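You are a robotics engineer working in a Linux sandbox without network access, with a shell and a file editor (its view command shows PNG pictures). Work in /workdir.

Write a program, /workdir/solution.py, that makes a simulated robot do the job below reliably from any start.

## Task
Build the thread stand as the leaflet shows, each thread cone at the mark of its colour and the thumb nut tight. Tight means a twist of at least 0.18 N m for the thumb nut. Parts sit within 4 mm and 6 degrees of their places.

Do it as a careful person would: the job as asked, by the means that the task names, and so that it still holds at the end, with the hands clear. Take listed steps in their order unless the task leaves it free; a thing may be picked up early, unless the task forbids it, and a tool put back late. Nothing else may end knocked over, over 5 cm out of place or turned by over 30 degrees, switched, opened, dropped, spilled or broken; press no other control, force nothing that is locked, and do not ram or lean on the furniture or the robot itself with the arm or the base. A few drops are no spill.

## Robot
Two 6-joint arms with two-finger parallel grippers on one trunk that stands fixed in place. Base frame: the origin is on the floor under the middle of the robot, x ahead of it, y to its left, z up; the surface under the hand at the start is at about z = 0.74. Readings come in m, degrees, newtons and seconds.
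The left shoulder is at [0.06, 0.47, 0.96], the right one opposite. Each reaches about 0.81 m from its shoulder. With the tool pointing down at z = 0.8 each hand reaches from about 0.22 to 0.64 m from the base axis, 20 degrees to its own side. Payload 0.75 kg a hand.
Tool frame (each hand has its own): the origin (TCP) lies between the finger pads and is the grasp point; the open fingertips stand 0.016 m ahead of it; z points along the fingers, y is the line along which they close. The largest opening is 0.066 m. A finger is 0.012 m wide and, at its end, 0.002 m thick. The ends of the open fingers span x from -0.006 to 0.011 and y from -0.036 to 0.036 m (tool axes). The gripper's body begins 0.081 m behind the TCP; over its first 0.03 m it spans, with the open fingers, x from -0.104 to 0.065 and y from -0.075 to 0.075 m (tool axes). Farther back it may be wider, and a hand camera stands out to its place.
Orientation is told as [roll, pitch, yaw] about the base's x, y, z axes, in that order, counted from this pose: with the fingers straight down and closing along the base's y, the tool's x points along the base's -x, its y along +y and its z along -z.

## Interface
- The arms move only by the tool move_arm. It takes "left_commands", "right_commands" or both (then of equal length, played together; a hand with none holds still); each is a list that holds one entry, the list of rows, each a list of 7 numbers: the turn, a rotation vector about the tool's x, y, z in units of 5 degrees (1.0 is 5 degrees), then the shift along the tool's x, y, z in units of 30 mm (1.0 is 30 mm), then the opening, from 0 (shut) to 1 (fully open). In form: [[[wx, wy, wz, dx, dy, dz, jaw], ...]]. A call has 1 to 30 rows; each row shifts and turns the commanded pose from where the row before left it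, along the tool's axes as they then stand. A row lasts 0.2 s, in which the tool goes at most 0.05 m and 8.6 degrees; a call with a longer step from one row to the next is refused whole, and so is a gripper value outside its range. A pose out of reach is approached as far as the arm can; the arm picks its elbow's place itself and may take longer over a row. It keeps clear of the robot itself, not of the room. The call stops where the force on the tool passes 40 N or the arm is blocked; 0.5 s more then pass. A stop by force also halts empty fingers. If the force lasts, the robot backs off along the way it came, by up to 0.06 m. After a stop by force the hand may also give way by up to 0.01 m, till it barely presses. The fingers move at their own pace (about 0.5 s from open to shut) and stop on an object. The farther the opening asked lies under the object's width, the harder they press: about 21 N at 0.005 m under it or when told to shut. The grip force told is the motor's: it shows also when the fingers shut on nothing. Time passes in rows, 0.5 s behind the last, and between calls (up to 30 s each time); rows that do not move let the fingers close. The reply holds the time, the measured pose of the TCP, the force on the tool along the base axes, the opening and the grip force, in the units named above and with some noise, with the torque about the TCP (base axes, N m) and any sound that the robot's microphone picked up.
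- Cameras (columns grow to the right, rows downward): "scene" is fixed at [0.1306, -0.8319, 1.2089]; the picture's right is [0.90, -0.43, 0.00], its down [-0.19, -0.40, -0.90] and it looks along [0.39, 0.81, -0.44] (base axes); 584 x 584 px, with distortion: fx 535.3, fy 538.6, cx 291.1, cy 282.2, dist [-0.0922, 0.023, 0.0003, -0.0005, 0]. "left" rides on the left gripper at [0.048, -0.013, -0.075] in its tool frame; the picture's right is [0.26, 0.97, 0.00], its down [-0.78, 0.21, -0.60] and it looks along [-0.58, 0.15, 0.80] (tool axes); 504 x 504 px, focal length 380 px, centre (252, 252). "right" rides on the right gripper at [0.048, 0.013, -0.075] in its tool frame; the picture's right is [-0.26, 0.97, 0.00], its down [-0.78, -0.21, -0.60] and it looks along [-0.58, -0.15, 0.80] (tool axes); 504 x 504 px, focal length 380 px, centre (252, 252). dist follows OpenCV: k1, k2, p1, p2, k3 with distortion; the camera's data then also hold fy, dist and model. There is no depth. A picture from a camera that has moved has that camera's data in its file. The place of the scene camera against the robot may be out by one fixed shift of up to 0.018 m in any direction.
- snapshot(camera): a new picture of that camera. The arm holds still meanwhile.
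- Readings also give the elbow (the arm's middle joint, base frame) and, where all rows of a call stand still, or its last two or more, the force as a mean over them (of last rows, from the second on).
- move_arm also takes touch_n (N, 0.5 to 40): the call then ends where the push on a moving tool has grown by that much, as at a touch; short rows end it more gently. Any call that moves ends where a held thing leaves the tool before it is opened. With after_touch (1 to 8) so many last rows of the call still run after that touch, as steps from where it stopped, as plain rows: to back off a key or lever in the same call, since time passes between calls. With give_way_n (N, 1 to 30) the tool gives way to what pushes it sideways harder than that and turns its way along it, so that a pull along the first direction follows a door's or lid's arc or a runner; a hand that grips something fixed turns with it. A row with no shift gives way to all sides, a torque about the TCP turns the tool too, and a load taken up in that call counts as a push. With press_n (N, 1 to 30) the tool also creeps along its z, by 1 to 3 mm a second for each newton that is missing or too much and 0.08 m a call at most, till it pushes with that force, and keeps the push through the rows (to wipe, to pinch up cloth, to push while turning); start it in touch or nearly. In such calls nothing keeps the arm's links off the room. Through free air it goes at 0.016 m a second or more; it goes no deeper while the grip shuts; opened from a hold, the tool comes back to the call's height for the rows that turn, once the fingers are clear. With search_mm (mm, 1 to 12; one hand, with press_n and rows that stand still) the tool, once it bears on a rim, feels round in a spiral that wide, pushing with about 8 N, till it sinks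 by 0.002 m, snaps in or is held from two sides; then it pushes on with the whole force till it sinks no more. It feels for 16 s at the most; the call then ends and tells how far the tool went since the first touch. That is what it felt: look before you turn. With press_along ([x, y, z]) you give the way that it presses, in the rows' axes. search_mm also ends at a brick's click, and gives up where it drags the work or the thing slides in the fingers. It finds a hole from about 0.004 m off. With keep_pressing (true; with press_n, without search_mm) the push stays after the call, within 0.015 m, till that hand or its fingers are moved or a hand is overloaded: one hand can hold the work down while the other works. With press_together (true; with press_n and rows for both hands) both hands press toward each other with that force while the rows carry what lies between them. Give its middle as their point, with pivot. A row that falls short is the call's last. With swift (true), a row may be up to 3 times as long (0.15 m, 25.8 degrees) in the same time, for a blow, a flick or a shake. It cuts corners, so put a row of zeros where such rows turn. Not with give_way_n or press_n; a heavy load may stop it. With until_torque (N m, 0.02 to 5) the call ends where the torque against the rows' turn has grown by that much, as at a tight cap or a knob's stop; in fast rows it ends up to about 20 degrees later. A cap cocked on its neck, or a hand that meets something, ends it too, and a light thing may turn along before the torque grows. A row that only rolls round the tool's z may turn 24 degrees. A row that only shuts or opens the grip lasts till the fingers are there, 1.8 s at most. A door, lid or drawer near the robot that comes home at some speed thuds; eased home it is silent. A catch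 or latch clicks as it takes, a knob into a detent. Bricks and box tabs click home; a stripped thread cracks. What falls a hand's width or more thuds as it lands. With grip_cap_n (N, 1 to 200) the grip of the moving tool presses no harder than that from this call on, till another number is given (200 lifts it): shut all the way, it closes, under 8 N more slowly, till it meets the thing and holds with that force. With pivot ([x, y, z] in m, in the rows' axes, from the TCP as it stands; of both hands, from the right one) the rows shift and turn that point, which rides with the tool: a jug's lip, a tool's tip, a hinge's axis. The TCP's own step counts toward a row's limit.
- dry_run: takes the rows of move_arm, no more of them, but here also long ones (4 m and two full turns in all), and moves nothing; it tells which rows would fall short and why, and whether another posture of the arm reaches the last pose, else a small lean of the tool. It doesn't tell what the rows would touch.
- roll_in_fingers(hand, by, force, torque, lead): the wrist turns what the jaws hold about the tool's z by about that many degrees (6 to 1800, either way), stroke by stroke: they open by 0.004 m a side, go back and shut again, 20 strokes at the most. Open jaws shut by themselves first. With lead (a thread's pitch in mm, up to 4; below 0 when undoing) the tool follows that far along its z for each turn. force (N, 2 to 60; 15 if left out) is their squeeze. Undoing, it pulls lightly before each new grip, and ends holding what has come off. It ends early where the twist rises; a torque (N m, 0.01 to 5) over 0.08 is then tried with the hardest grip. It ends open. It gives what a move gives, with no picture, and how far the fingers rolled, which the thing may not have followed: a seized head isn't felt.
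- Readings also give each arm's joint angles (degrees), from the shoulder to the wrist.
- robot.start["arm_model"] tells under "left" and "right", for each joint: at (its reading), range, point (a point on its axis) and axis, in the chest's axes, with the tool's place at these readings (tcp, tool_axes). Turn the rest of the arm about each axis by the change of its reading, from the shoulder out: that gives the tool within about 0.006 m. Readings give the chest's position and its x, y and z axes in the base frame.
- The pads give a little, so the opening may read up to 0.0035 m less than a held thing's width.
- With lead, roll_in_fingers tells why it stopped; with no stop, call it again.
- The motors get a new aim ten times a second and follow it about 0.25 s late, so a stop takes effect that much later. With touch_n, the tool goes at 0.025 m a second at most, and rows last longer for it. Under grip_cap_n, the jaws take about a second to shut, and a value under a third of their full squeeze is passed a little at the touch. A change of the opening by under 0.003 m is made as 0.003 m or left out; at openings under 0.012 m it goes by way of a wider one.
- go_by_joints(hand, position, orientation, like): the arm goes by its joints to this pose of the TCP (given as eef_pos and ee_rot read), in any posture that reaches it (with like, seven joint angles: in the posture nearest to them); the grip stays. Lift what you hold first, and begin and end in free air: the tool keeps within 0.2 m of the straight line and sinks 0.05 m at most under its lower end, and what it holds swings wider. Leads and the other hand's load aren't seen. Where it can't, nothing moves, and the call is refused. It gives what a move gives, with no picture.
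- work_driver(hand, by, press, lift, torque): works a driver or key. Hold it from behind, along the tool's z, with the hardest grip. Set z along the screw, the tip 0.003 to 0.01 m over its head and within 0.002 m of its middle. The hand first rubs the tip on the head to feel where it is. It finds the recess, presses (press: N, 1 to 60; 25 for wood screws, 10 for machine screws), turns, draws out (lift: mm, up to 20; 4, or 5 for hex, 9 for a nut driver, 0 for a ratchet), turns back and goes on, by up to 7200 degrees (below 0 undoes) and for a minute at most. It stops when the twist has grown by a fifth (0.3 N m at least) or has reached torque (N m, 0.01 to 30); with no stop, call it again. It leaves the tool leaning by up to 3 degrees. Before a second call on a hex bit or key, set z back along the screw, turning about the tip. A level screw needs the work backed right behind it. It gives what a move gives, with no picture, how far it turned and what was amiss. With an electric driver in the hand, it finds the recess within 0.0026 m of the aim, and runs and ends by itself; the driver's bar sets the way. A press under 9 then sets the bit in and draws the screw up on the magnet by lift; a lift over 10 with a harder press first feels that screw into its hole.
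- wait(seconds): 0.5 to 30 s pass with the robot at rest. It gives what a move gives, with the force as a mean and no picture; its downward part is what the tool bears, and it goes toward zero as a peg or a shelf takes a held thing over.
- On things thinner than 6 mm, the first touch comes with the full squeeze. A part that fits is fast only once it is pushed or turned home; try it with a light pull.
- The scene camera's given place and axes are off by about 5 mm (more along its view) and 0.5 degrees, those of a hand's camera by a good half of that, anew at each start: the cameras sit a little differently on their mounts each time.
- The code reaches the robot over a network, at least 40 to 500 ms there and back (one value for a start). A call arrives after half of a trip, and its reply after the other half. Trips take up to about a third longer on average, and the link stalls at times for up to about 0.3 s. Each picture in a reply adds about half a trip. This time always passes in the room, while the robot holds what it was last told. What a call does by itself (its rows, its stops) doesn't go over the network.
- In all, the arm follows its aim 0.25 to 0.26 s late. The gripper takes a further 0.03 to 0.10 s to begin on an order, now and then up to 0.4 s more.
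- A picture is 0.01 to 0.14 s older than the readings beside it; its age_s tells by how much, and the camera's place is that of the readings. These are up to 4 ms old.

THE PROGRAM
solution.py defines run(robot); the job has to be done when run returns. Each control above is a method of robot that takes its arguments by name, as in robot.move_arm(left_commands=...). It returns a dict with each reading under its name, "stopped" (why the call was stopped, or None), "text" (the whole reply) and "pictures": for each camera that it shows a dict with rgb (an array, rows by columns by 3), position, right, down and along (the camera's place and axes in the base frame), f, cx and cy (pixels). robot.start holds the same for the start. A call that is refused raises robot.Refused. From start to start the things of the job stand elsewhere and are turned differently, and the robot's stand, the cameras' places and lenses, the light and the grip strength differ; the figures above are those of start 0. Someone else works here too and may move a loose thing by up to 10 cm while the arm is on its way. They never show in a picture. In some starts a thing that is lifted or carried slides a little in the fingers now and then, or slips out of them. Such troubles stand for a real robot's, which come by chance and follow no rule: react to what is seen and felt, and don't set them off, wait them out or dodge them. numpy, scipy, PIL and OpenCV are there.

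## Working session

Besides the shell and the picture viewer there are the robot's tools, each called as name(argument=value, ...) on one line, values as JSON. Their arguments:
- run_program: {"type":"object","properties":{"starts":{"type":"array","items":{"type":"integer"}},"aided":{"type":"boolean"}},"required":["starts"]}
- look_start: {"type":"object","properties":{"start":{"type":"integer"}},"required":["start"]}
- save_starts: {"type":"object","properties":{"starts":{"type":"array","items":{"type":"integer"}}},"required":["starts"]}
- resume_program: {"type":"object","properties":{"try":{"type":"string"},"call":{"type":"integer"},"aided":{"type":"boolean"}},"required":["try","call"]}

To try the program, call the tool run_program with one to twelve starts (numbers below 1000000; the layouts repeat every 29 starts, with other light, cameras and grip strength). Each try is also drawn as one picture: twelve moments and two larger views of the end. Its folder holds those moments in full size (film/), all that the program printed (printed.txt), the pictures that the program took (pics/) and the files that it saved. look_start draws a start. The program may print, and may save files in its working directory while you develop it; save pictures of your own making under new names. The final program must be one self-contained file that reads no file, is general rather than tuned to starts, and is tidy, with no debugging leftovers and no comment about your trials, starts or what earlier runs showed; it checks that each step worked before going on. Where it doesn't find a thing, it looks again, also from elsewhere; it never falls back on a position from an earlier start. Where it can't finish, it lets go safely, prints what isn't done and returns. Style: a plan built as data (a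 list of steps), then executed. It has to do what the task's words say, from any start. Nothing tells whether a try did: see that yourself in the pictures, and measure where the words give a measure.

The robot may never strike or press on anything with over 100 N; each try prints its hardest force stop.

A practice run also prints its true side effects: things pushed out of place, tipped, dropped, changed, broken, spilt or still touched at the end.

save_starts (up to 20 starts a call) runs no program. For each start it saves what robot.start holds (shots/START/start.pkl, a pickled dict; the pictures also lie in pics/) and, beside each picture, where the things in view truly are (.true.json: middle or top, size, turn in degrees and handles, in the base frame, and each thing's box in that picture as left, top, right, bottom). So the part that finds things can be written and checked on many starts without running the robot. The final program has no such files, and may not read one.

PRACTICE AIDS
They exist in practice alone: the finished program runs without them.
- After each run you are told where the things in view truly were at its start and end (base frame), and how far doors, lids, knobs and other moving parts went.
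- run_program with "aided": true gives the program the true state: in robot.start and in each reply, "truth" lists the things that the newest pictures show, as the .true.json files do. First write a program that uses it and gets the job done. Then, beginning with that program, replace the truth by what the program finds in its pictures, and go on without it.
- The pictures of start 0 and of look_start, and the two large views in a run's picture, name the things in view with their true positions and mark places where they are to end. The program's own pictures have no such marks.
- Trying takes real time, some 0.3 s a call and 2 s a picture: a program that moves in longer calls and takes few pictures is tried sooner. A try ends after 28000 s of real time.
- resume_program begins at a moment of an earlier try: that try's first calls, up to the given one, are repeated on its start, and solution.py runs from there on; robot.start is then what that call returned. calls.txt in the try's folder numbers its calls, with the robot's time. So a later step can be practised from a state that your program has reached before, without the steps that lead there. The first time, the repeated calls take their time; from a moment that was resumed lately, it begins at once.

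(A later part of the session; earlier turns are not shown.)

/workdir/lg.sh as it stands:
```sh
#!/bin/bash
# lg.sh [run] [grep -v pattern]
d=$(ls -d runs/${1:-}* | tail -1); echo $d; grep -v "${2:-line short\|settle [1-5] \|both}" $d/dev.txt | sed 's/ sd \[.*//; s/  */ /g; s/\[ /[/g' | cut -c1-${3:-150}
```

resume_program(try="020_start0", call=529)

```text
start 0: the program ran to its end; ended at 1389 s after 184 calls; force stops 0; side effects: none; picture: runs/025_start0/film.png
truly, at the start (base frame, m): thread stand base middle [0.404, 0.038, 0.768], turned -89.0 degrees; spool pin middle [0.5, -0.165, 0.796], turned -90.0 degrees; spool plate middle [0.313, -0.411, 0.744], turned 128.0 degrees; cone holder middle [0.342, 0.342, 0.759], turned -32.0 degrees; blue thread cone middle [0.432, 0.348, 0.795], turned -121.0 degrees; spool pin middle [0.5, -0.2, 0.796], turned -90.0 degrees; spool plate middle [0.336, -0.177, 0.744], turned -97.0 degrees; cone holder middle [0.276, 0.436, 0.759], turned -101.0 degrees; orange thread cone middle [0.668, 0.305, 0.795], turned 2.0 degrees; spool pin middle [0.5, -0.235, 0.796], turned -90.0 degrees; spool plate middle [0.328, -0.287, 0.744], turned 110.0 degrees; cone holder middle [0.501, 0.436, 0.759], turned 113.0 degrees; red thread cone middle [0.452, 0.25, 0.795], turned -112.0 degrees; spool pin middle [0.5, -0.27, 0.796], turned -90.0 degrees; spool plate middle [0.687, -0.333, 0.744], turned -16.0 degrees; cone holder middle [0.252, 0.374, 0.759], turned 54.0 degrees
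truly, at the end (base frame, m): thread stand base middle [0.289, -0.023, 0.768], turned -86.0 degrees; spool plate middle [0.28, -0.06, 0.776], turned 177.0 degrees; blue thread cone middle [0.27, 0.088, 0.836], turned -163.0 degrees; spool plate middle [0.275, 0.014, 0.776], turned -51.0 degrees; orange thread cone middle [0.274, 0.014, 0.836], turned -24.0 degrees; spool plate middle [0.285, -0.134, 0.776], turned 142.0 degrees; red thread cone middle [0.28, -0.061, 0.836], turned -154.0 degrees; spool plate middle [0.27, 0.088, 0.776], turned 17.0 degrees; green thread cone middle [0.285, -0.136, 0.836], turned -124.0 degrees; lower mast middle [0.335, -0.02, 0.82], turned 4.0 degrees; upper mast middle [0.333, -0.019, 0.914], turned 4.0 degrees; thread guide middle [0.306, -0.021, 0.956], turned -87.0 degrees; thumb nut middle [0.332, -0.019, 0.974], turned 151.0 degrees; pin block middle [0.498, -0.263, 0.754], turned -90.0 degrees
```

```bash
cd /workdir && ./lg.sh
```

```text
runs/025_start0
[529] STEP 18 lower mast
[529] pick lower mast right tilt 0 side 0 [497.3 -359.8 745.4] q [14.2 26.1 90.4 -0.2 63.7 14.9]
[532] fit rack v0 True sup 0.81 n 336 [-1.5 -0.4 0.2 0.2 0.1 0.4]
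[537] width 20.3 in hand [1.2 0.2 123.5]
[540] held v1 True sup 0.88 n 138 [0.1 -0.2 -0.6 0.1 -0.1 -0. ]
[540] fit base v1 True sup 0.73 n 318 [-0.3 -0.1 -0.2 0.2 0.2 0.5]
[548] inserted at 1.9
[553] fit base v2 True sup 0.79 n 551 [-0.1 0.2 0.9 -0. -0.1 -0.7]
[553] alone lower mast v2 True sup 0.95 n 119 [0. 0.1 -0.9 -0.1 0. 0.4]
[553] state s19 t=1094 real=281
[553] STEP 19 upper mast
[553] pick upper mast right tilt 0 side 0 [496.6 -315.1 745.3] q [19.5 28.9 87.2 -0. 64.2 19.6]
[555] fit rack v3 True sup 0.76 n 250 [-0.5 0.3 -0.3 0.2 0.1 -0.4]
[560] width 11.0 in hand [1.6 -0.1 117.1]
[562] held v4 True sup 0.89 n 107 [0.4 -0.5 -0.2 0.1 0.4 -0.5]
[562] fit base v4 True sup 0.79 n 460 [0.1 0.1 0.2 -0. -0.1 0.3]
[571] inserted at -0.9
[576] fit base v5 True sup 0.81 n 591 [0.1 -0.1 0.4 -0. 0.1 -0.1]
[576] alone upper mast v5 True sup 0.81 n 102 [-0. 0.6 -2. 0. 0.2 -0.3]
[576] state s20 t=1132 real=320
[576] STEP 20 guide arm
[576] pick guide arm left tilt 20 side 270 [449.9 530.6 740. ] q [2. 24.3 122.7 37.5 22.4 -76.7]
[579] fit guide arm v6 True sup 0.97 n 230 [-0. 0.2 -0.1 0.1 0. -0.1]
[585] width 23.0 in hand [8.9 0. 27.8]
[588] held v7 True sup 0.80 n 118 [0.4 -0.2 -0. -0. 0.1 -0.2]
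[588] fit base v7 True sup 0.85 n 315 [1.2 -0.9 -2.2 0.1 -0.3 0. ]
[594] inserted at 1.7
[599] fit base v8 False sup 0.42 n 164 [0.3 -0.5 1.5 -0.6 0.4 -0.4]
[599] alone guide arm v8 True sup 0.93 n 202 [-2. 1.2 1. -0.2 -1.4 0. ]
[599] state s21 t=1179 real=358
[599] STEP 21 thumb nut
[599] pick thumb nut right tilt 0 side 0 [436.3 -400.5 739.9] q [10.5 28.7 112.9 0. 38.4 -4.6]
[602] fit thumb nut v9 True sup 0.79 n 61 [1. 0.3 0.3 -0. -0. -0. ]
[608] width 28.3 in hand [-0.7 0. 19.3]
[611] held v10 True sup 0.74 n 43 [0.7 -0.1 -0.4 0. -0.1 0. ]
[611] fit base v10 True sup 0.77 n 295 [-1.5 -0. 1. 0.1 0.5 0.4]
[615] wiggle 10.0 -> 7.5
[615] inserted at 7.5
[616] wiggle 7.5 -> 7.0
[619] alone thumb nut v11 True sup 0.68 n 60 [1.8 0.7 0.7 -0. 0. 0. ]
[626] roll 230 0.07
[629] alone thumb nut v12 True sup 0.68 n 60 [-1.6 -0.5 0.1 -0. 0. -0. ]
[635] roll 230 0.07
[638] alone thumb nut v13 True sup 0.76 n 66 [1.6 -0.1 -0.2 -0. 0. 0. ]
[645] roll 230 0.1
[648] alone thumb nut v14 True sup 0.75 n 64 [-0.3 -0. -0.2 -0. 0. 0. ]
[655] roll 230 0.11
[658] alone thumb nut v15 True sup 0.74 n 65 [-1.2 0.2 0.7 -0.1 -0. 0. ]
[665] roll 230 0.09
[668] alone thumb nut v16 True sup 0.72 n 63 [0.9 0.3 -0.3 -0. 0. 0. ]
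[668] settle 0 calls miss 0.9 [0.8 -0.4 0.8 0.2 -0.3 -0. ]
[670] roll 230 0.14
[673] alone thumb nut v17 True sup 0.72 n 63 [-0.8 -0.4 0. 0. -0. -0. ]
[673] settle 0 calls miss 0.5 [0.4 -0.3 0.3 0.4 -0.3 -0. ]
[675] roll 230 0.14
[678] alone thumb nut v18 True sup 0.79 n 69 [-0.2 -0. -0.4 0. -0. 0. ]
[681] roll 230 0.12
[684] alone thumb nut v19 True sup 0.79 n 69 [0.6 0. 0.2 -0. 0. 0. ]
[690] roll 230 0.13
[693] alone thumb nut v20 True sup 0.72 n 63 [1.4 0.1 -0.2 0. -0. 0. ]
[693] settle 0 calls miss 0.7 [-0.5 -0.6 0.8 0.1 -0.2 -0. ]
[695] STOPPED move_arm stopped in row 12 (right hand): the torque grew by the amount asked; the commanded pose is now the measured one
[695] roll 230 None
[697] roll 7 0.2
[698] roll 7 0.21
[699] roll 7 0.27
[700] roll 7 0.35
[701] roll 7 0.4
[702] roll 7 0.2
[703] roll 7 0.29
[704] roll 7 0.21
[705] roll 7 0.44
[706] roll 7 0.52
[707] roll 7 0.59
[712] fit base v21 True sup 0.66 n 241 [0.5 0.2 -0.8 -0.3 -0.6 0.2]
[712] alone thumb nut v21 True sup 0.86 n 70 [-0.9 0.3 1.5 -0. 0. 0. ]
[712] PRINT The thumb nut took a twist of about 0.48 N m.
[712] state s22 t=1382 real=664
[712] STEP 22 hands clear
[713] state s23 t=1389 real=666
[713] ALL DONE grip 20.9
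```

```bash
cd /workdir && ls && wc -l src/*.py
```

```text
an3.py
ba0.py
dev.py
e1.py
e10.py
e11.py
e12.py
e13.py
e14.py
e15.py
e16.py
e17.py
e18.py
e19.py
e2.py
e3.py
e4.py
e5.py
e6.py
e7.py
e8.py
e9.py
fing.py
full.py
kin.py
lg.sh
mk.py
mont.py
pics
rec.py
runs
shots
solution.py
src
start0
stats.py
t1.py
t10.py
t11.py
t12.py
t13.py
t14.py
t15.py
t16.py
t17.py
t18.py
t19.py
t2.py
t20.py
t21.py
t22.py
t3.py
t4.py
t5.py
t6.py
t7.py
t8.py
t9.py
top.py
v
w0.pkl
w13.pkl
w20.pkl
w27.pkl
xlib.py
   98 src/10_geom.py
  136 src/15_kin.py
  127 src/20_shape.py
  120 src/25_parts.py
  196 src/30_view.py
  115 src/40_calib.py
  160 src/45_arm.py
  146 src/50_world.py
  100 src/60_find.py
  200 src/65_watch.py
  118 src/70_grasp.py
  110 src/80_work.py
  137 src/85_drag.py
  133 src/87_fit.py
   44 src/90_plan.py
 1940 total
```

```bash
cd /workdir && cat src/10_geom.py src/15_kin.py src/20_shape.py src/25_parts.py
```

```text
from collections import namedtuple
from copy import copy
from dataclasses import dataclass
from itertools import islice, permutations, product

import cv2
import numpy as np
from scipy.spatial import ConvexHull
from scipy.spatial.transform import Rotation

# ------------------------------------------------------------------ geometry

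MM, DEG = 1e-3, np.pi / 180
UP = np.array([0.0, 0.0, 1.0])
TABLE = 0.74
FINGERS_DOWN = np.diag([-1.0, 1.0, -1.0])
norm, inv = np.linalg.norm, np.linalg.inv


def unit(v):
    return v / np.maximum(norm(v, axis=-1, keepdims=True), 1e-12)


def turn(vector):
    return cv2.Rodrigues(np.array(vector, float))[0]


def turn_of(R):
    return Rotation.from_matrix(R).as_rotvec()


def rot_y(a):
    c, s = np.cos(a), np.sin(a)
    return np.array([[c, 0, s], [0, 1, 0], [-s, 0, c]])


def rot_z(a):
    c, s = np.cos(a), np.sin(a)
    return np.array([[c, -s, 0], [s, c, 0], [0, 0, 1]])


def frame(p=(0, 0, 0), R=np.eye(3)):
    T = np.eye(4)
    T[:3, :3], T[:3, 3] = R, p
    return T


def carry(T, points):
    return np.asarray(points) @ T[:3, :3].T + T[:3, 3]


def carry_balls(T, balls):
    return np.c_[carry(T, balls[:, :3]), balls[:, 3]]


def nudged(T, x):
    """T shifted by x[:3] and turned about its own origin by x[3:], in the outer axes."""
    return frame(T[:3, 3] + x[:3], turn(x[3:6]) @ T[:3, :3])


def gap(A, B):
    """The nudge that takes A to B."""
    return np.r_[B[:3, 3] - A[:3, 3], turn_of(B[:3, :3] @ A[:3, :3].T)]


def raised(T, height):
    return frame(T[:3, 3] + UP * height, T[:3, :3])


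def yaw_of(T):
    return np.arctan2(T[1, 0], T[0, 0])


def levelled(T, z=TABLE):
    return frame([*T[:2, 3], z], rot_z(yaw_of(T)))


def cells(xs, ys, z):
    return np.stack(np.broadcast_arrays(xs[:, None], ys, z), -1).reshape(-1, 3)


def wrap(a, period=2 * np.pi):
    return (a + period / 2) % period - period / 2


def skew(v):
    return np.array([[0, -v[2], v[1]], [v[2], 0, -v[0]], [-v[1], v[0], 0]])


def lever(arm):
    """Maps a nudge at one point to the nudge at a point `arm` away from it."""
    return np.block([[np.eye(3), -skew(arm)], [np.zeros((3, 3)), np.eye(3)]])


def spread(xy, z, lean, yaw):
    """Covariance of a pose from its deviations in mm and degrees."""
    return np.diag(np.array([xy * MM, xy * MM, z * MM, lean * DEG, lean * DEG, yaw * DEG]) ** 2)


# ------------------------------------------------------------------ the robot's build

SIDE = {'left': 1, 'right': -1}
LINKS = np.array([[0, 0, 0], [0.0596, 0, 0.3], [0, 0, 0.3], [0, 0, 0], [0, 0, 0.1997], [0, 0, 0]])
LIMITS = np.array([[-175, 175], [-104, 70], [2, 178], [-175, 175], [-105, 126], [-175, 175]]) * DEG
STIFFNESS = np.array([43.0, 265.0, 227.0, 10.0, 37.0, 10.0])      # N m a radian
PLAY = np.array([0.25, 0.5, 0.38, 0.1, 0.12, 0.18]) * DEG         # lag of each joint from friction
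REACH = 0.594                                                     # shoulder to wrist
FULL_OPENING = 0.066
PAD = np.array([2.0, 0.0, 8.0]) * MM                              # where a part's axis passes the pads
JOINT_LEVERS = np.array([0.5, 0.3, 0.25, 0.2, 0.2, 0.25])         # metres of way counted for a radian


def shoulder(hand):
    return np.array([0.06, 0.47 * SIDE[hand], 0.96])


def camera_mount(hand):
    s = SIDE[hand]
    axes = [[0.2556 * s, 0.9668, 0], [-0.776, 0.2052 * s, -0.5965], [-0.5767, 0.1525 * s, 0.8026]]
    return frame([0.048, -0.0128 * s, -0.075], Rotation.from_matrix(np.transpose(axes)).as_matrix())


def forward(hand, q):
    """The tool's pose, and each joint's place and axis."""
    p, R, places, axes = shoulder(hand), np.eye(3), [], []
    for i, (angle, link) in enumerate(zip(q, LINKS)):
        rolls = i in (0, 3, 5)
        places.append(p)
        axes.append(R[:, 2 if rolls else 1])
        R = R @ (rot_z(angle) if rolls else rot_y(angle))
        p = p + R @ link
    return frame(p, R), np.array(places), np.array(axes)


def jacobian(hand, q):
    T, places, axes = forward(hand, q)
    return np.c_[np.cross(axes, T[:3, 3] - places), axes].T


def wrist_of(hand, T):
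    return T[:3, 3] - LINKS[4, 2] * T[:3, 2] - shoulder(hand)


def joints_for(hand, T):
    w = wrist_of(hand, T)
    upper, lower, bend = norm(LINKS[1]), LINKS[2, 2], np.arctan2(LINKS[1, 0], LINKS[1, 2])
    elbow = np.arccos(np.clip((w @ w - upper ** 2 - lower ** 2) / (2 * upper * lower), -1, 1))
    q1 = np.arctan2(w[1], w[0])
    q2 = np.arctan2(norm(w[:2]), w[2]) - bend - np.arctan2(lower * np.sin(elbow), upper + lower * np.cos(elbow))
    M = (rot_z(q1) @ rot_y(q2 + elbow + bend)).T @ T[:3, :3]
    return np.array([q1, q2, elbow + bend, np.arctan2(M[1, 2], M[0, 2]),
                     np.arccos(np.clip(M[2, 2], -1, 1)), np.arctan2(M[2, 1], -M[2, 0])])


def read_pose(reply, hand):
    R = Rotation.from_euler('xyz', reply[hand + '_ee_rot'], degrees=True).as_matrix()
    return frame(reply[hand + '_eef_pos'], R @ FINGERS_DOWN)


def finger_hulls(width):
    """Corners of the convex pieces of both fingers, in the tool's frame."""
    wedge = [(x, y, 16) for x in (-1.6, 8.2) for y in (0, 1.9)]
    wedge += [(x, y, -50) for x in (-25.2, 22.2) for y in (6.4, 28.6)]
    heel = [(x, y, z) for y in (8, 23.3)
            for x, z in ((29.8, -50.5), (30.9, -58), (28.9, -61), (0, -80), (0, -45))]
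    return [(np.array(hull) * MM + [0, width / 2, 0]) * [1, side, 1]
            for side in (1, -1) for hull in (wedge, heel)]


def finger_outlines(mount, width, focal=379.6, centre=251.5):
    outlines = []
    for hull in finger_hulls(width):
        q = carry(inv(mount), hull)
        uv = q[:, :2] / np.maximum(q[:, 2:], 3 * MM) * focal + centre
        outlines.append(uv[cv2.convexHull(uv.astype(np.float32), returnPoints=False)[:, 0]])
    return outlines


def finger_mask(mount, width, margin=4, size=504):
    mask = np.zeros((size, size), np.uint8)
    for outline in finger_outlines(mount, width):
        cv2.fillConvexPoly(mask, np.int32(np.round(outline)), 1)
    return cv2.dilate(mask, cv2.getStructuringElement(cv2.MORPH_ELLIPSE, (2 * margin + 1,) * 2)) > 0


def weight_torques(hand, q):
    """What the links' weight does to each joint, N m."""
    T, places, axes = forward(hand, q)
    centres = [(places[1] + places[2]) / 2, (places[2] + places[4]) / 2, places[4] + 0.07 * T[:3, 2]]
    torques = np.zeros(6)
    for centre, weight, last in zip(centres, (5.0, 5.0, 5.5), (1, 2, 4)):
        moments = np.cross(centre - places[:last + 1], -weight * UP)
        torques[:last + 1] += (moments * axes[:last + 1]).sum(1)
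    return torques


def tool_pose(p, azimuth, tilt):
    """The tool at p, its fingers leaning from straight down by `tilt` toward `azimuth`."""
    return frame(p, rot_z(azimuth) @ rot_y(-tilt) @ FINGERS_DOWN)


def bearing(hand, p):
    return np.arctan2(*(p - shoulder(hand))[1::-1])


def in_range(q, margin):
    return (q > LIMITS[:, 0] + margin).all() and (q < LIMITS[:, 1] - margin).all() and q[4] > 2.3 * margin


def reachable(hand, T):
    """Joint angles for a pose that the arm takes with some ease, else None."""
    if norm(wrist_of(hand, T)) > REACH:
        return None
    q = joints_for(hand, T)
    return q if in_range(q, 6 * DEG) and abs(q[3]) < 80 * DEG else None


def body_balls(width):
    """Balls (x, y, z, radius) that fill the gripper with a little to spare, in the tool's frame."""
    balls = []
    for wedge in finger_hulls(width)[::2]:
        balls += [(*(a + (b - a) * t), 0.002 + 0.003 * t) for a, b in zip(wedge[:4], wedge[4:])
                  for t in (0, 0.12, 0.25, 0.4, 0.6, 0.8, 1, 1.25)]
    balls += [(x, y, -0.093, 0.017) for x in (-0.008, 0.018) for y in np.linspace(-0.063, 0.063, 7)]
    balls += [(0.051, y, -0.085, 0.02) for y in (-0.014, 0.014)]
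    balls += [(x, y, -0.115, 0.028) for x in (-0.05, -0.083) for y in (-0.012, 0.012)]
    return np.array(balls + [(0, 0, z, 0.045) for z in (-0.13, -0.165, -0.2)])


def arm_balls(hand, q, tool_balls):
    T, places, _ = forward(hand, q)
    forearm = places[4] + np.linspace(0.15, 1, 6)[:, None] * (places[2] - places[4])
    return np.r_[carry_balls(T, tool_balls), np.c_[forearm, np.full(6, 0.045)]]


# ------------------------------------------------------------------ edge models

def circle(radius, z, x=0.0, y=0.0, n=32):
    a = (np.arange(n) + 0.5) * 2 * np.pi / n
    return np.c_[x + radius * np.cos(a), y + radius * np.sin(a), np.full(n, z)]


def oblong(dx, dy, z, x=0.0, y=0.0):
    return np.array([[x + a * dx / 2, y + b * dy / 2, z]
                     for a, b in ((1, 1), (-1, 1), (-1, -1), (1, -1))])


Solid = namedtuple('Solid', 'pose half round')


def box(least, most):
    least, most = np.array(least), np.array(most)
    return Solid(frame((least + most) / 2), (most - least) / 2, False)


def clearance(balls, solids):
    """For each ball (x, y, z, radius), the room between it and the nearest box or cylinder."""
    room = np.full(len(balls), 0.1)
    least, most = balls[:, :3].min(0) - 0.1, balls[:, :3].max(0) + 0.1
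    for pose, half, round_ in solids:
        extent = abs(pose[:3, :3]) @ half
        if (pose[:3, 3] + extent > least).all() and (pose[:3, 3] - extent < most).all():
            p = abs((balls[:, :3] - pose[:3, 3]) @ pose[:3, :3])
            d = np.c_[np.hypot(p[:, 0], p[:, 1]), p[:, 2]] - half[1:] if round_ else p - half
            room = np.minimum(room, norm(np.maximum(d, 0), axis=1) + np.minimum(d.max(1), 0) - balls[:, 3])
    return room


class Shape:
    """Points on the edges of a part, and the convex blocks that hide them; built in mm."""

    def __init__(self, pitch=2.0):
        self.pitch, self.blocks, self.solids = pitch, [], []
        self.data, self.paint = np.zeros((0, 18)), np.zeros(0, 'U8')

    def edge(self, a, b, face1, face2, out, paint, limb=False, sunk=0.0):
        n = max(1, round(norm(b - a) / self.pitch))
        points = a + (np.arange(n)[:, None] + 0.5) / n * (b - a)
        rest = np.r_[unit(b - a), face1, face2, out, limb, sunk * MM, norm(b - a) / n * MM]
        self.data = np.r_[self.data, np.c_[points * MM, np.tile(rest, (n, 1))]]
        self.paint = np.r_[self.paint, [paint] * n]

    def block(self, low, high, paint, edges='bst'):
        """A convex block between two outlines.

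        `edges` names those that show: b(ottom), s(ide), t(op), or T for a rounded top edge.
        """
        low2, high2 = np.roll(low, -1, 0), np.roll(high, -1, 0)
        sides = unit(np.cross(low2 - low, high - low))
        for i, side in enumerate(sides):
            if 'b' in edges:
                self.edge(low[i], low2[i], side, -UP, side - UP, paint)
            if 't' in edges.lower():
                self.edge(high[i], high2[i], side, UP, side + UP, paint, limb='T' in edges)
            if 's' in edges:
                self.edge(low[i], high[i], side, sides[i - 1], side + sides[i - 1], paint,
                          limb=len(low) > 8)
        faces = np.r_[sides, [UP, -UP]]
        self.blocks.append((faces, (faces * np.r_[low, high[:1], low[:1]]).sum(1) * MM))
        least, most = np.r_[low, high].min(0) * MM, np.r_[low, high].max(0) * MM
        self.solids.append(Solid(frame((least + most) / 2), (most - least) / 2, len(low) > 8))
        return self

    def hull(self, corners, paint):
        """A convex block around some corners, of which only the silhouette shows."""
        hull = ConvexHull(corners)
        faces = hull.equations[:, :3]
        for i, (ends, neighbours) in enumerate(zip(hull.simplices, hull.neighbors)):
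            for k, j in enumerate(neighbours):
                if i < j and faces[i] @ faces[j] < 0.995:
                    self.edge(*corners[np.delete(ends, k)], faces[i], faces[j], faces[i] + faces[j], paint, True)
        self.blocks.append((faces, -hull.equations[:, 3] * MM))
        return self

    def mark(self, outline, paint, inside=True, sunk=0.0):
        """An outline on an upward face, with `paint` inside it or around it."""
        for a, b in zip(outline, np.roll(outline, -1, 0)):
            out = unit(np.cross(b - a, UP)) * (1 if inside else -1)
            self.edge(a, b, UP, UP, out, paint, sunk=sunk)
        return self

    def add(self, other, pose):
        """Takes in another shape at a pose."""
        R, data = pose[:3, :3], other.data.copy()
        data[:, :15] = (data[:, :15].reshape(-1, 5, 3) @ R.T).reshape(-1, 15)
        data[:, :3] += pose[:3, 3]
        self.data, self.paint = np.r_[self.data, data], np.r_[self.paint, other.paint]
        self.blocks += [(faces @ R.T, offsets + faces @ R.T @ pose[:3, 3]) for faces, offsets in other.blocks]
        self.solids += other.solids_at(pose)
        return self

    def solids_at(self, pose):
        return [Solid(pose @ s.pose, s.half, s.round) for s in self.solids]

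    def balls(self, radius=2 * MM):
        """Small balls over the part's edges, to test it against other things."""
        points = self.data[:, :3]
        points = points[np.unique(np.round(points / (9 * MM)), axis=0, return_index=True)[1]]
        return np.c_[points, np.full(len(points), radius)]

    def hides(self, eye, points):
        ray = points - eye
        hidden = np.zeros(len(points), bool)
        least, most = self.data[:, :3].min(0), self.data[:, :3].max(0)
        near = norm(np.cross(unit(ray), (least + most) / 2 - eye), axis=1) < norm(most - least) / 2 + 0.01
        for faces, offsets in self.blocks if near.any() else ():
            rate = ray[near] @ faces.T
            t = (offsets - 0.1 * MM - faces @ eye) / np.where(abs(rate) < 1e-12, 1e-12, rate)
            enter = np.where(rate < 0, t, 0).max(1)
            leave = np.where(rate < 0, 1, t).min(1)
            hidden[near] |= enter < np.minimum(leave, 1)
        return hidden

    def seen_from(self, eye):
        """Indices of the edge points that an eye (in the part's frame) sees."""
        sight = unit(eye - self.data[:, :3])
        one, two = ((sight * self.data[:, i:i + 3]).sum(1) for i in (6, 9))
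        shown = np.where(self.data[:, 15] > 0, one * two < 0, np.maximum(one, two) > 0.03)
        index = np.flatnonzero(shown)
        return index[~self.hides(eye, self.data[index, :3] + self.data[index, 16:17] * UP)]


# ------------------------------------------------------------------ the parts (mm, z up from the foot)

COLOURS = ('blue', 'orange', 'red', 'green')
BOSSES = [(-12.0, 74.0 * (1.5 - i)) for i in range(4)]
BOSS_TOP, SOCKET, SOCKET_TOP = 31.8, (46.0, 0.0), 56.0
RACK_HOLES = [('pin', 97.5, 5.3), ('pin', 62.5, 5.3), ('pin', 27.5, 5.3), ('pin', -7.5, 5.3),
              ('upper mast', -47.5, 9.65), ('lower mast', -92.5, 12.7)]
RACK_FLOOR, LEAFLET_LEAN = 6.0, 30 * DEG


def base_shape():
    shape = Shape(2.5).block(oblong(135, 299.5, 0), oblong(135, 299.5, 11), 'grey', 'T')
    for x, y in BOSSES:
        shape.block(circle(11.95, 12, x, y), circle(11.95, BOSS_TOP, x, y), 'grey')
        shape.mark(circle(6.15, BOSS_TOP, x, y, 16), 'grey', inside=False)
        shape.mark(circle(4, BOSS_TOP - 1.8, x, y, 16), 'any', sunk=1.8)
        shape.mark(oblong(13.55, 57.7, 12, -55.1, y), 'white', inside=False)
    shape.block(oblong(30, 30, 12, *SOCKET), oblong(30, 30, SOCKET_TOP, *SOCKET), 'grey')
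    shape.mark(oblong(19.9, 19.9, SOCKET_TOP, *SOCKET), 'grey', inside=False)
    shape.mark(oblong(15.9, 15.9, SOCKET_TOP - 2, *SOCKET), 'any', sunk=2)
    return shape.mark(oblong(18.2, 290.2, 12, -55), 'white')


def rack_shape():
    shape = Shape(3).block(oblong(44, 235, 0), oblong(44, 235, 30), 'wood', 't')
    for _, y, radius in RACK_HOLES:
        shape.mark(circle(radius, 30, 0, y, 16), 'wood', inside=False)
    return shape


def leaflet_shape():
    """A leaning board on the y axis, and the prop behind it."""
    board = Shape(6).block(oblong(0.4, 420.4, 0), oblong(0.4, 420.4, 300.3), 'white')
    shape = Shape().add(board, frame(5 * MM * UP, rot_y(LEAFLET_LEAN)))
    shape.solids += [box((x, -0.21, 0), (0.19, 0.21, x / np.tan(LEAFLET_LEAN))) for x in np.arange(0.005, 0.16, 0.029)]
    return shape


def pin_shape():
    shape = Shape(1.5).block(circle(4, 1, n=16), circle(4, 99, n=16), 'any', 'bsT')
    return shape


def plate_shape():
    shape = Shape().block(circle(28, 0.2), circle(28, 8), 'black', 'bsT')
    return shape.mark(circle(25.55, 9), 'grey').mark(circle(7, 9, n=16), 'grey', inside=False)


def holder_shape():
    shape = Shape().block(circle(14.6, 0), circle(13, 29.5), 'white', 'bsT')
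    shape.block(circle(13, 29.5), circle(9.1, 38), 'white', 'st')
    return shape.mark(circle(4.6, 38, n=16), 'white', inside=False)


def cone_shape(colour):
    shape = Shape(2.5).block(circle(19, 0), circle(19, 11), 'any', '')
    shape.block(circle(25.9, 11), circle(19.3, 96.8), colour, 'bsT')
    shape.block(circle(12, 100.4), circle(11.7, 110), 'white')
    return shape.mark(circle(8.85, 110), 'white', inside=False)


def lower_mast_shape():
    shape = Shape(1.5).block(oblong(15.5, 15.5, 0), oblong(15.5, 15.5, 95), 'any', 'bs')
    shape.block(oblong(21, 21, 95), oblong(21, 21, 135), 'black')
    return shape.mark(oblong(12, 12, 133.2), 'black', sunk=1.8)


def upper_mast_shape():
    shape = Shape(1.5).block(oblong(11.5, 11.5, 0), oblong(11.5, 11.5, 93), 'any', 'bs')
    shape.block(oblong(20, 20, 93), oblong(20, 20, 97), 'black')
    shape.block(oblong(11.5, 11.5, 97), oblong(11.5, 11.5, 119), 'any', 'bsT')
    return shape.block(circle(2.9, 119, n=16), circle(2.9, 132.6, n=16), 'any', 'sT')


def guide_shape():
    shape = Shape(2.5).block(oblong(14.1, 244.2, 0, -58), oblong(14.1, 244.2, 9.9, -58), 'white')
    shape.block(oblong(39, 13.8, 0, -31.5), oblong(39, 13.8, 9.9, -31.5), 'white', 'bT')
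    shape.block(oblong(24.2, 24.2, 0), oblong(24.2, 24.2, 22), 'white').mark(oblong(12, 12, 22), 'white', False)
    for _, y in BOSSES:
        shape.mark(circle(5.85, 10.1, -58, y, 16), 'white', inside=False)
    return shape


def nut_shape():
    shape = Shape(1.5).block(circle(7, 0), circle(7, 5.5), 'black', '')
    shape.block(circle(15.15, 5.5), circle(15.15, 14), 'black', 'bsT')
    return shape.mark(circle(3.1, 14.7, n=16), 'black', inside=False)


@dataclass
class Kind:
    name: str
    shape: Shape
    paint: str
    level: float             # a height at which it shows this paint
    turns: int = 0           # how many turns about its axis look alike; 0 for a round part
    count: int = 1
    grip: float = 0.0        # the height at which it is gripped
    width: float = 0.0       # its width there
    stands: bool = True      # whether it may be put down on the table

    @property
    def top(self):
        return self.shape.data[:, 2].max()


KINDS = {kind.name: kind for kind in [
    Kind('base', base_shape(), 'grey', 10, turns=1),
    Kind('leaflet', leaflet_shape(), 'white', 3, turns=1),
    Kind('rack', rack_shape(), 'wood', 110, turns=1),
    Kind('pin', pin_shape(), 'grey', 98, count=4, grip=83, width=8, stands=False),
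    *[Kind(colour + ' cone', cone_shape(colour), colour, 60, grip=82, width=41) for colour in COLOURS],
    Kind('guide arm', guide_shape(), 'white', 9.5, turns=1, grip=21.5, width=24),
    Kind('plate', plate_shape(), 'grey', 7.5, count=4, grip=4, width=56),
    Kind('holder', holder_shape(), 'white', 25, count=4, grip=17, width=27),
    Kind('lower mast', lower_mast_shape(), 'black', 128, turns=4, grip=116, width=21, stands=False),
    Kind('upper mast', upper_mast_shape(), 'black', 96, turns=4, grip=109, width=11.5, stands=False),
    Kind('thumb nut', nut_shape(), 'black', 11, grip=12, width=30),
]}
```

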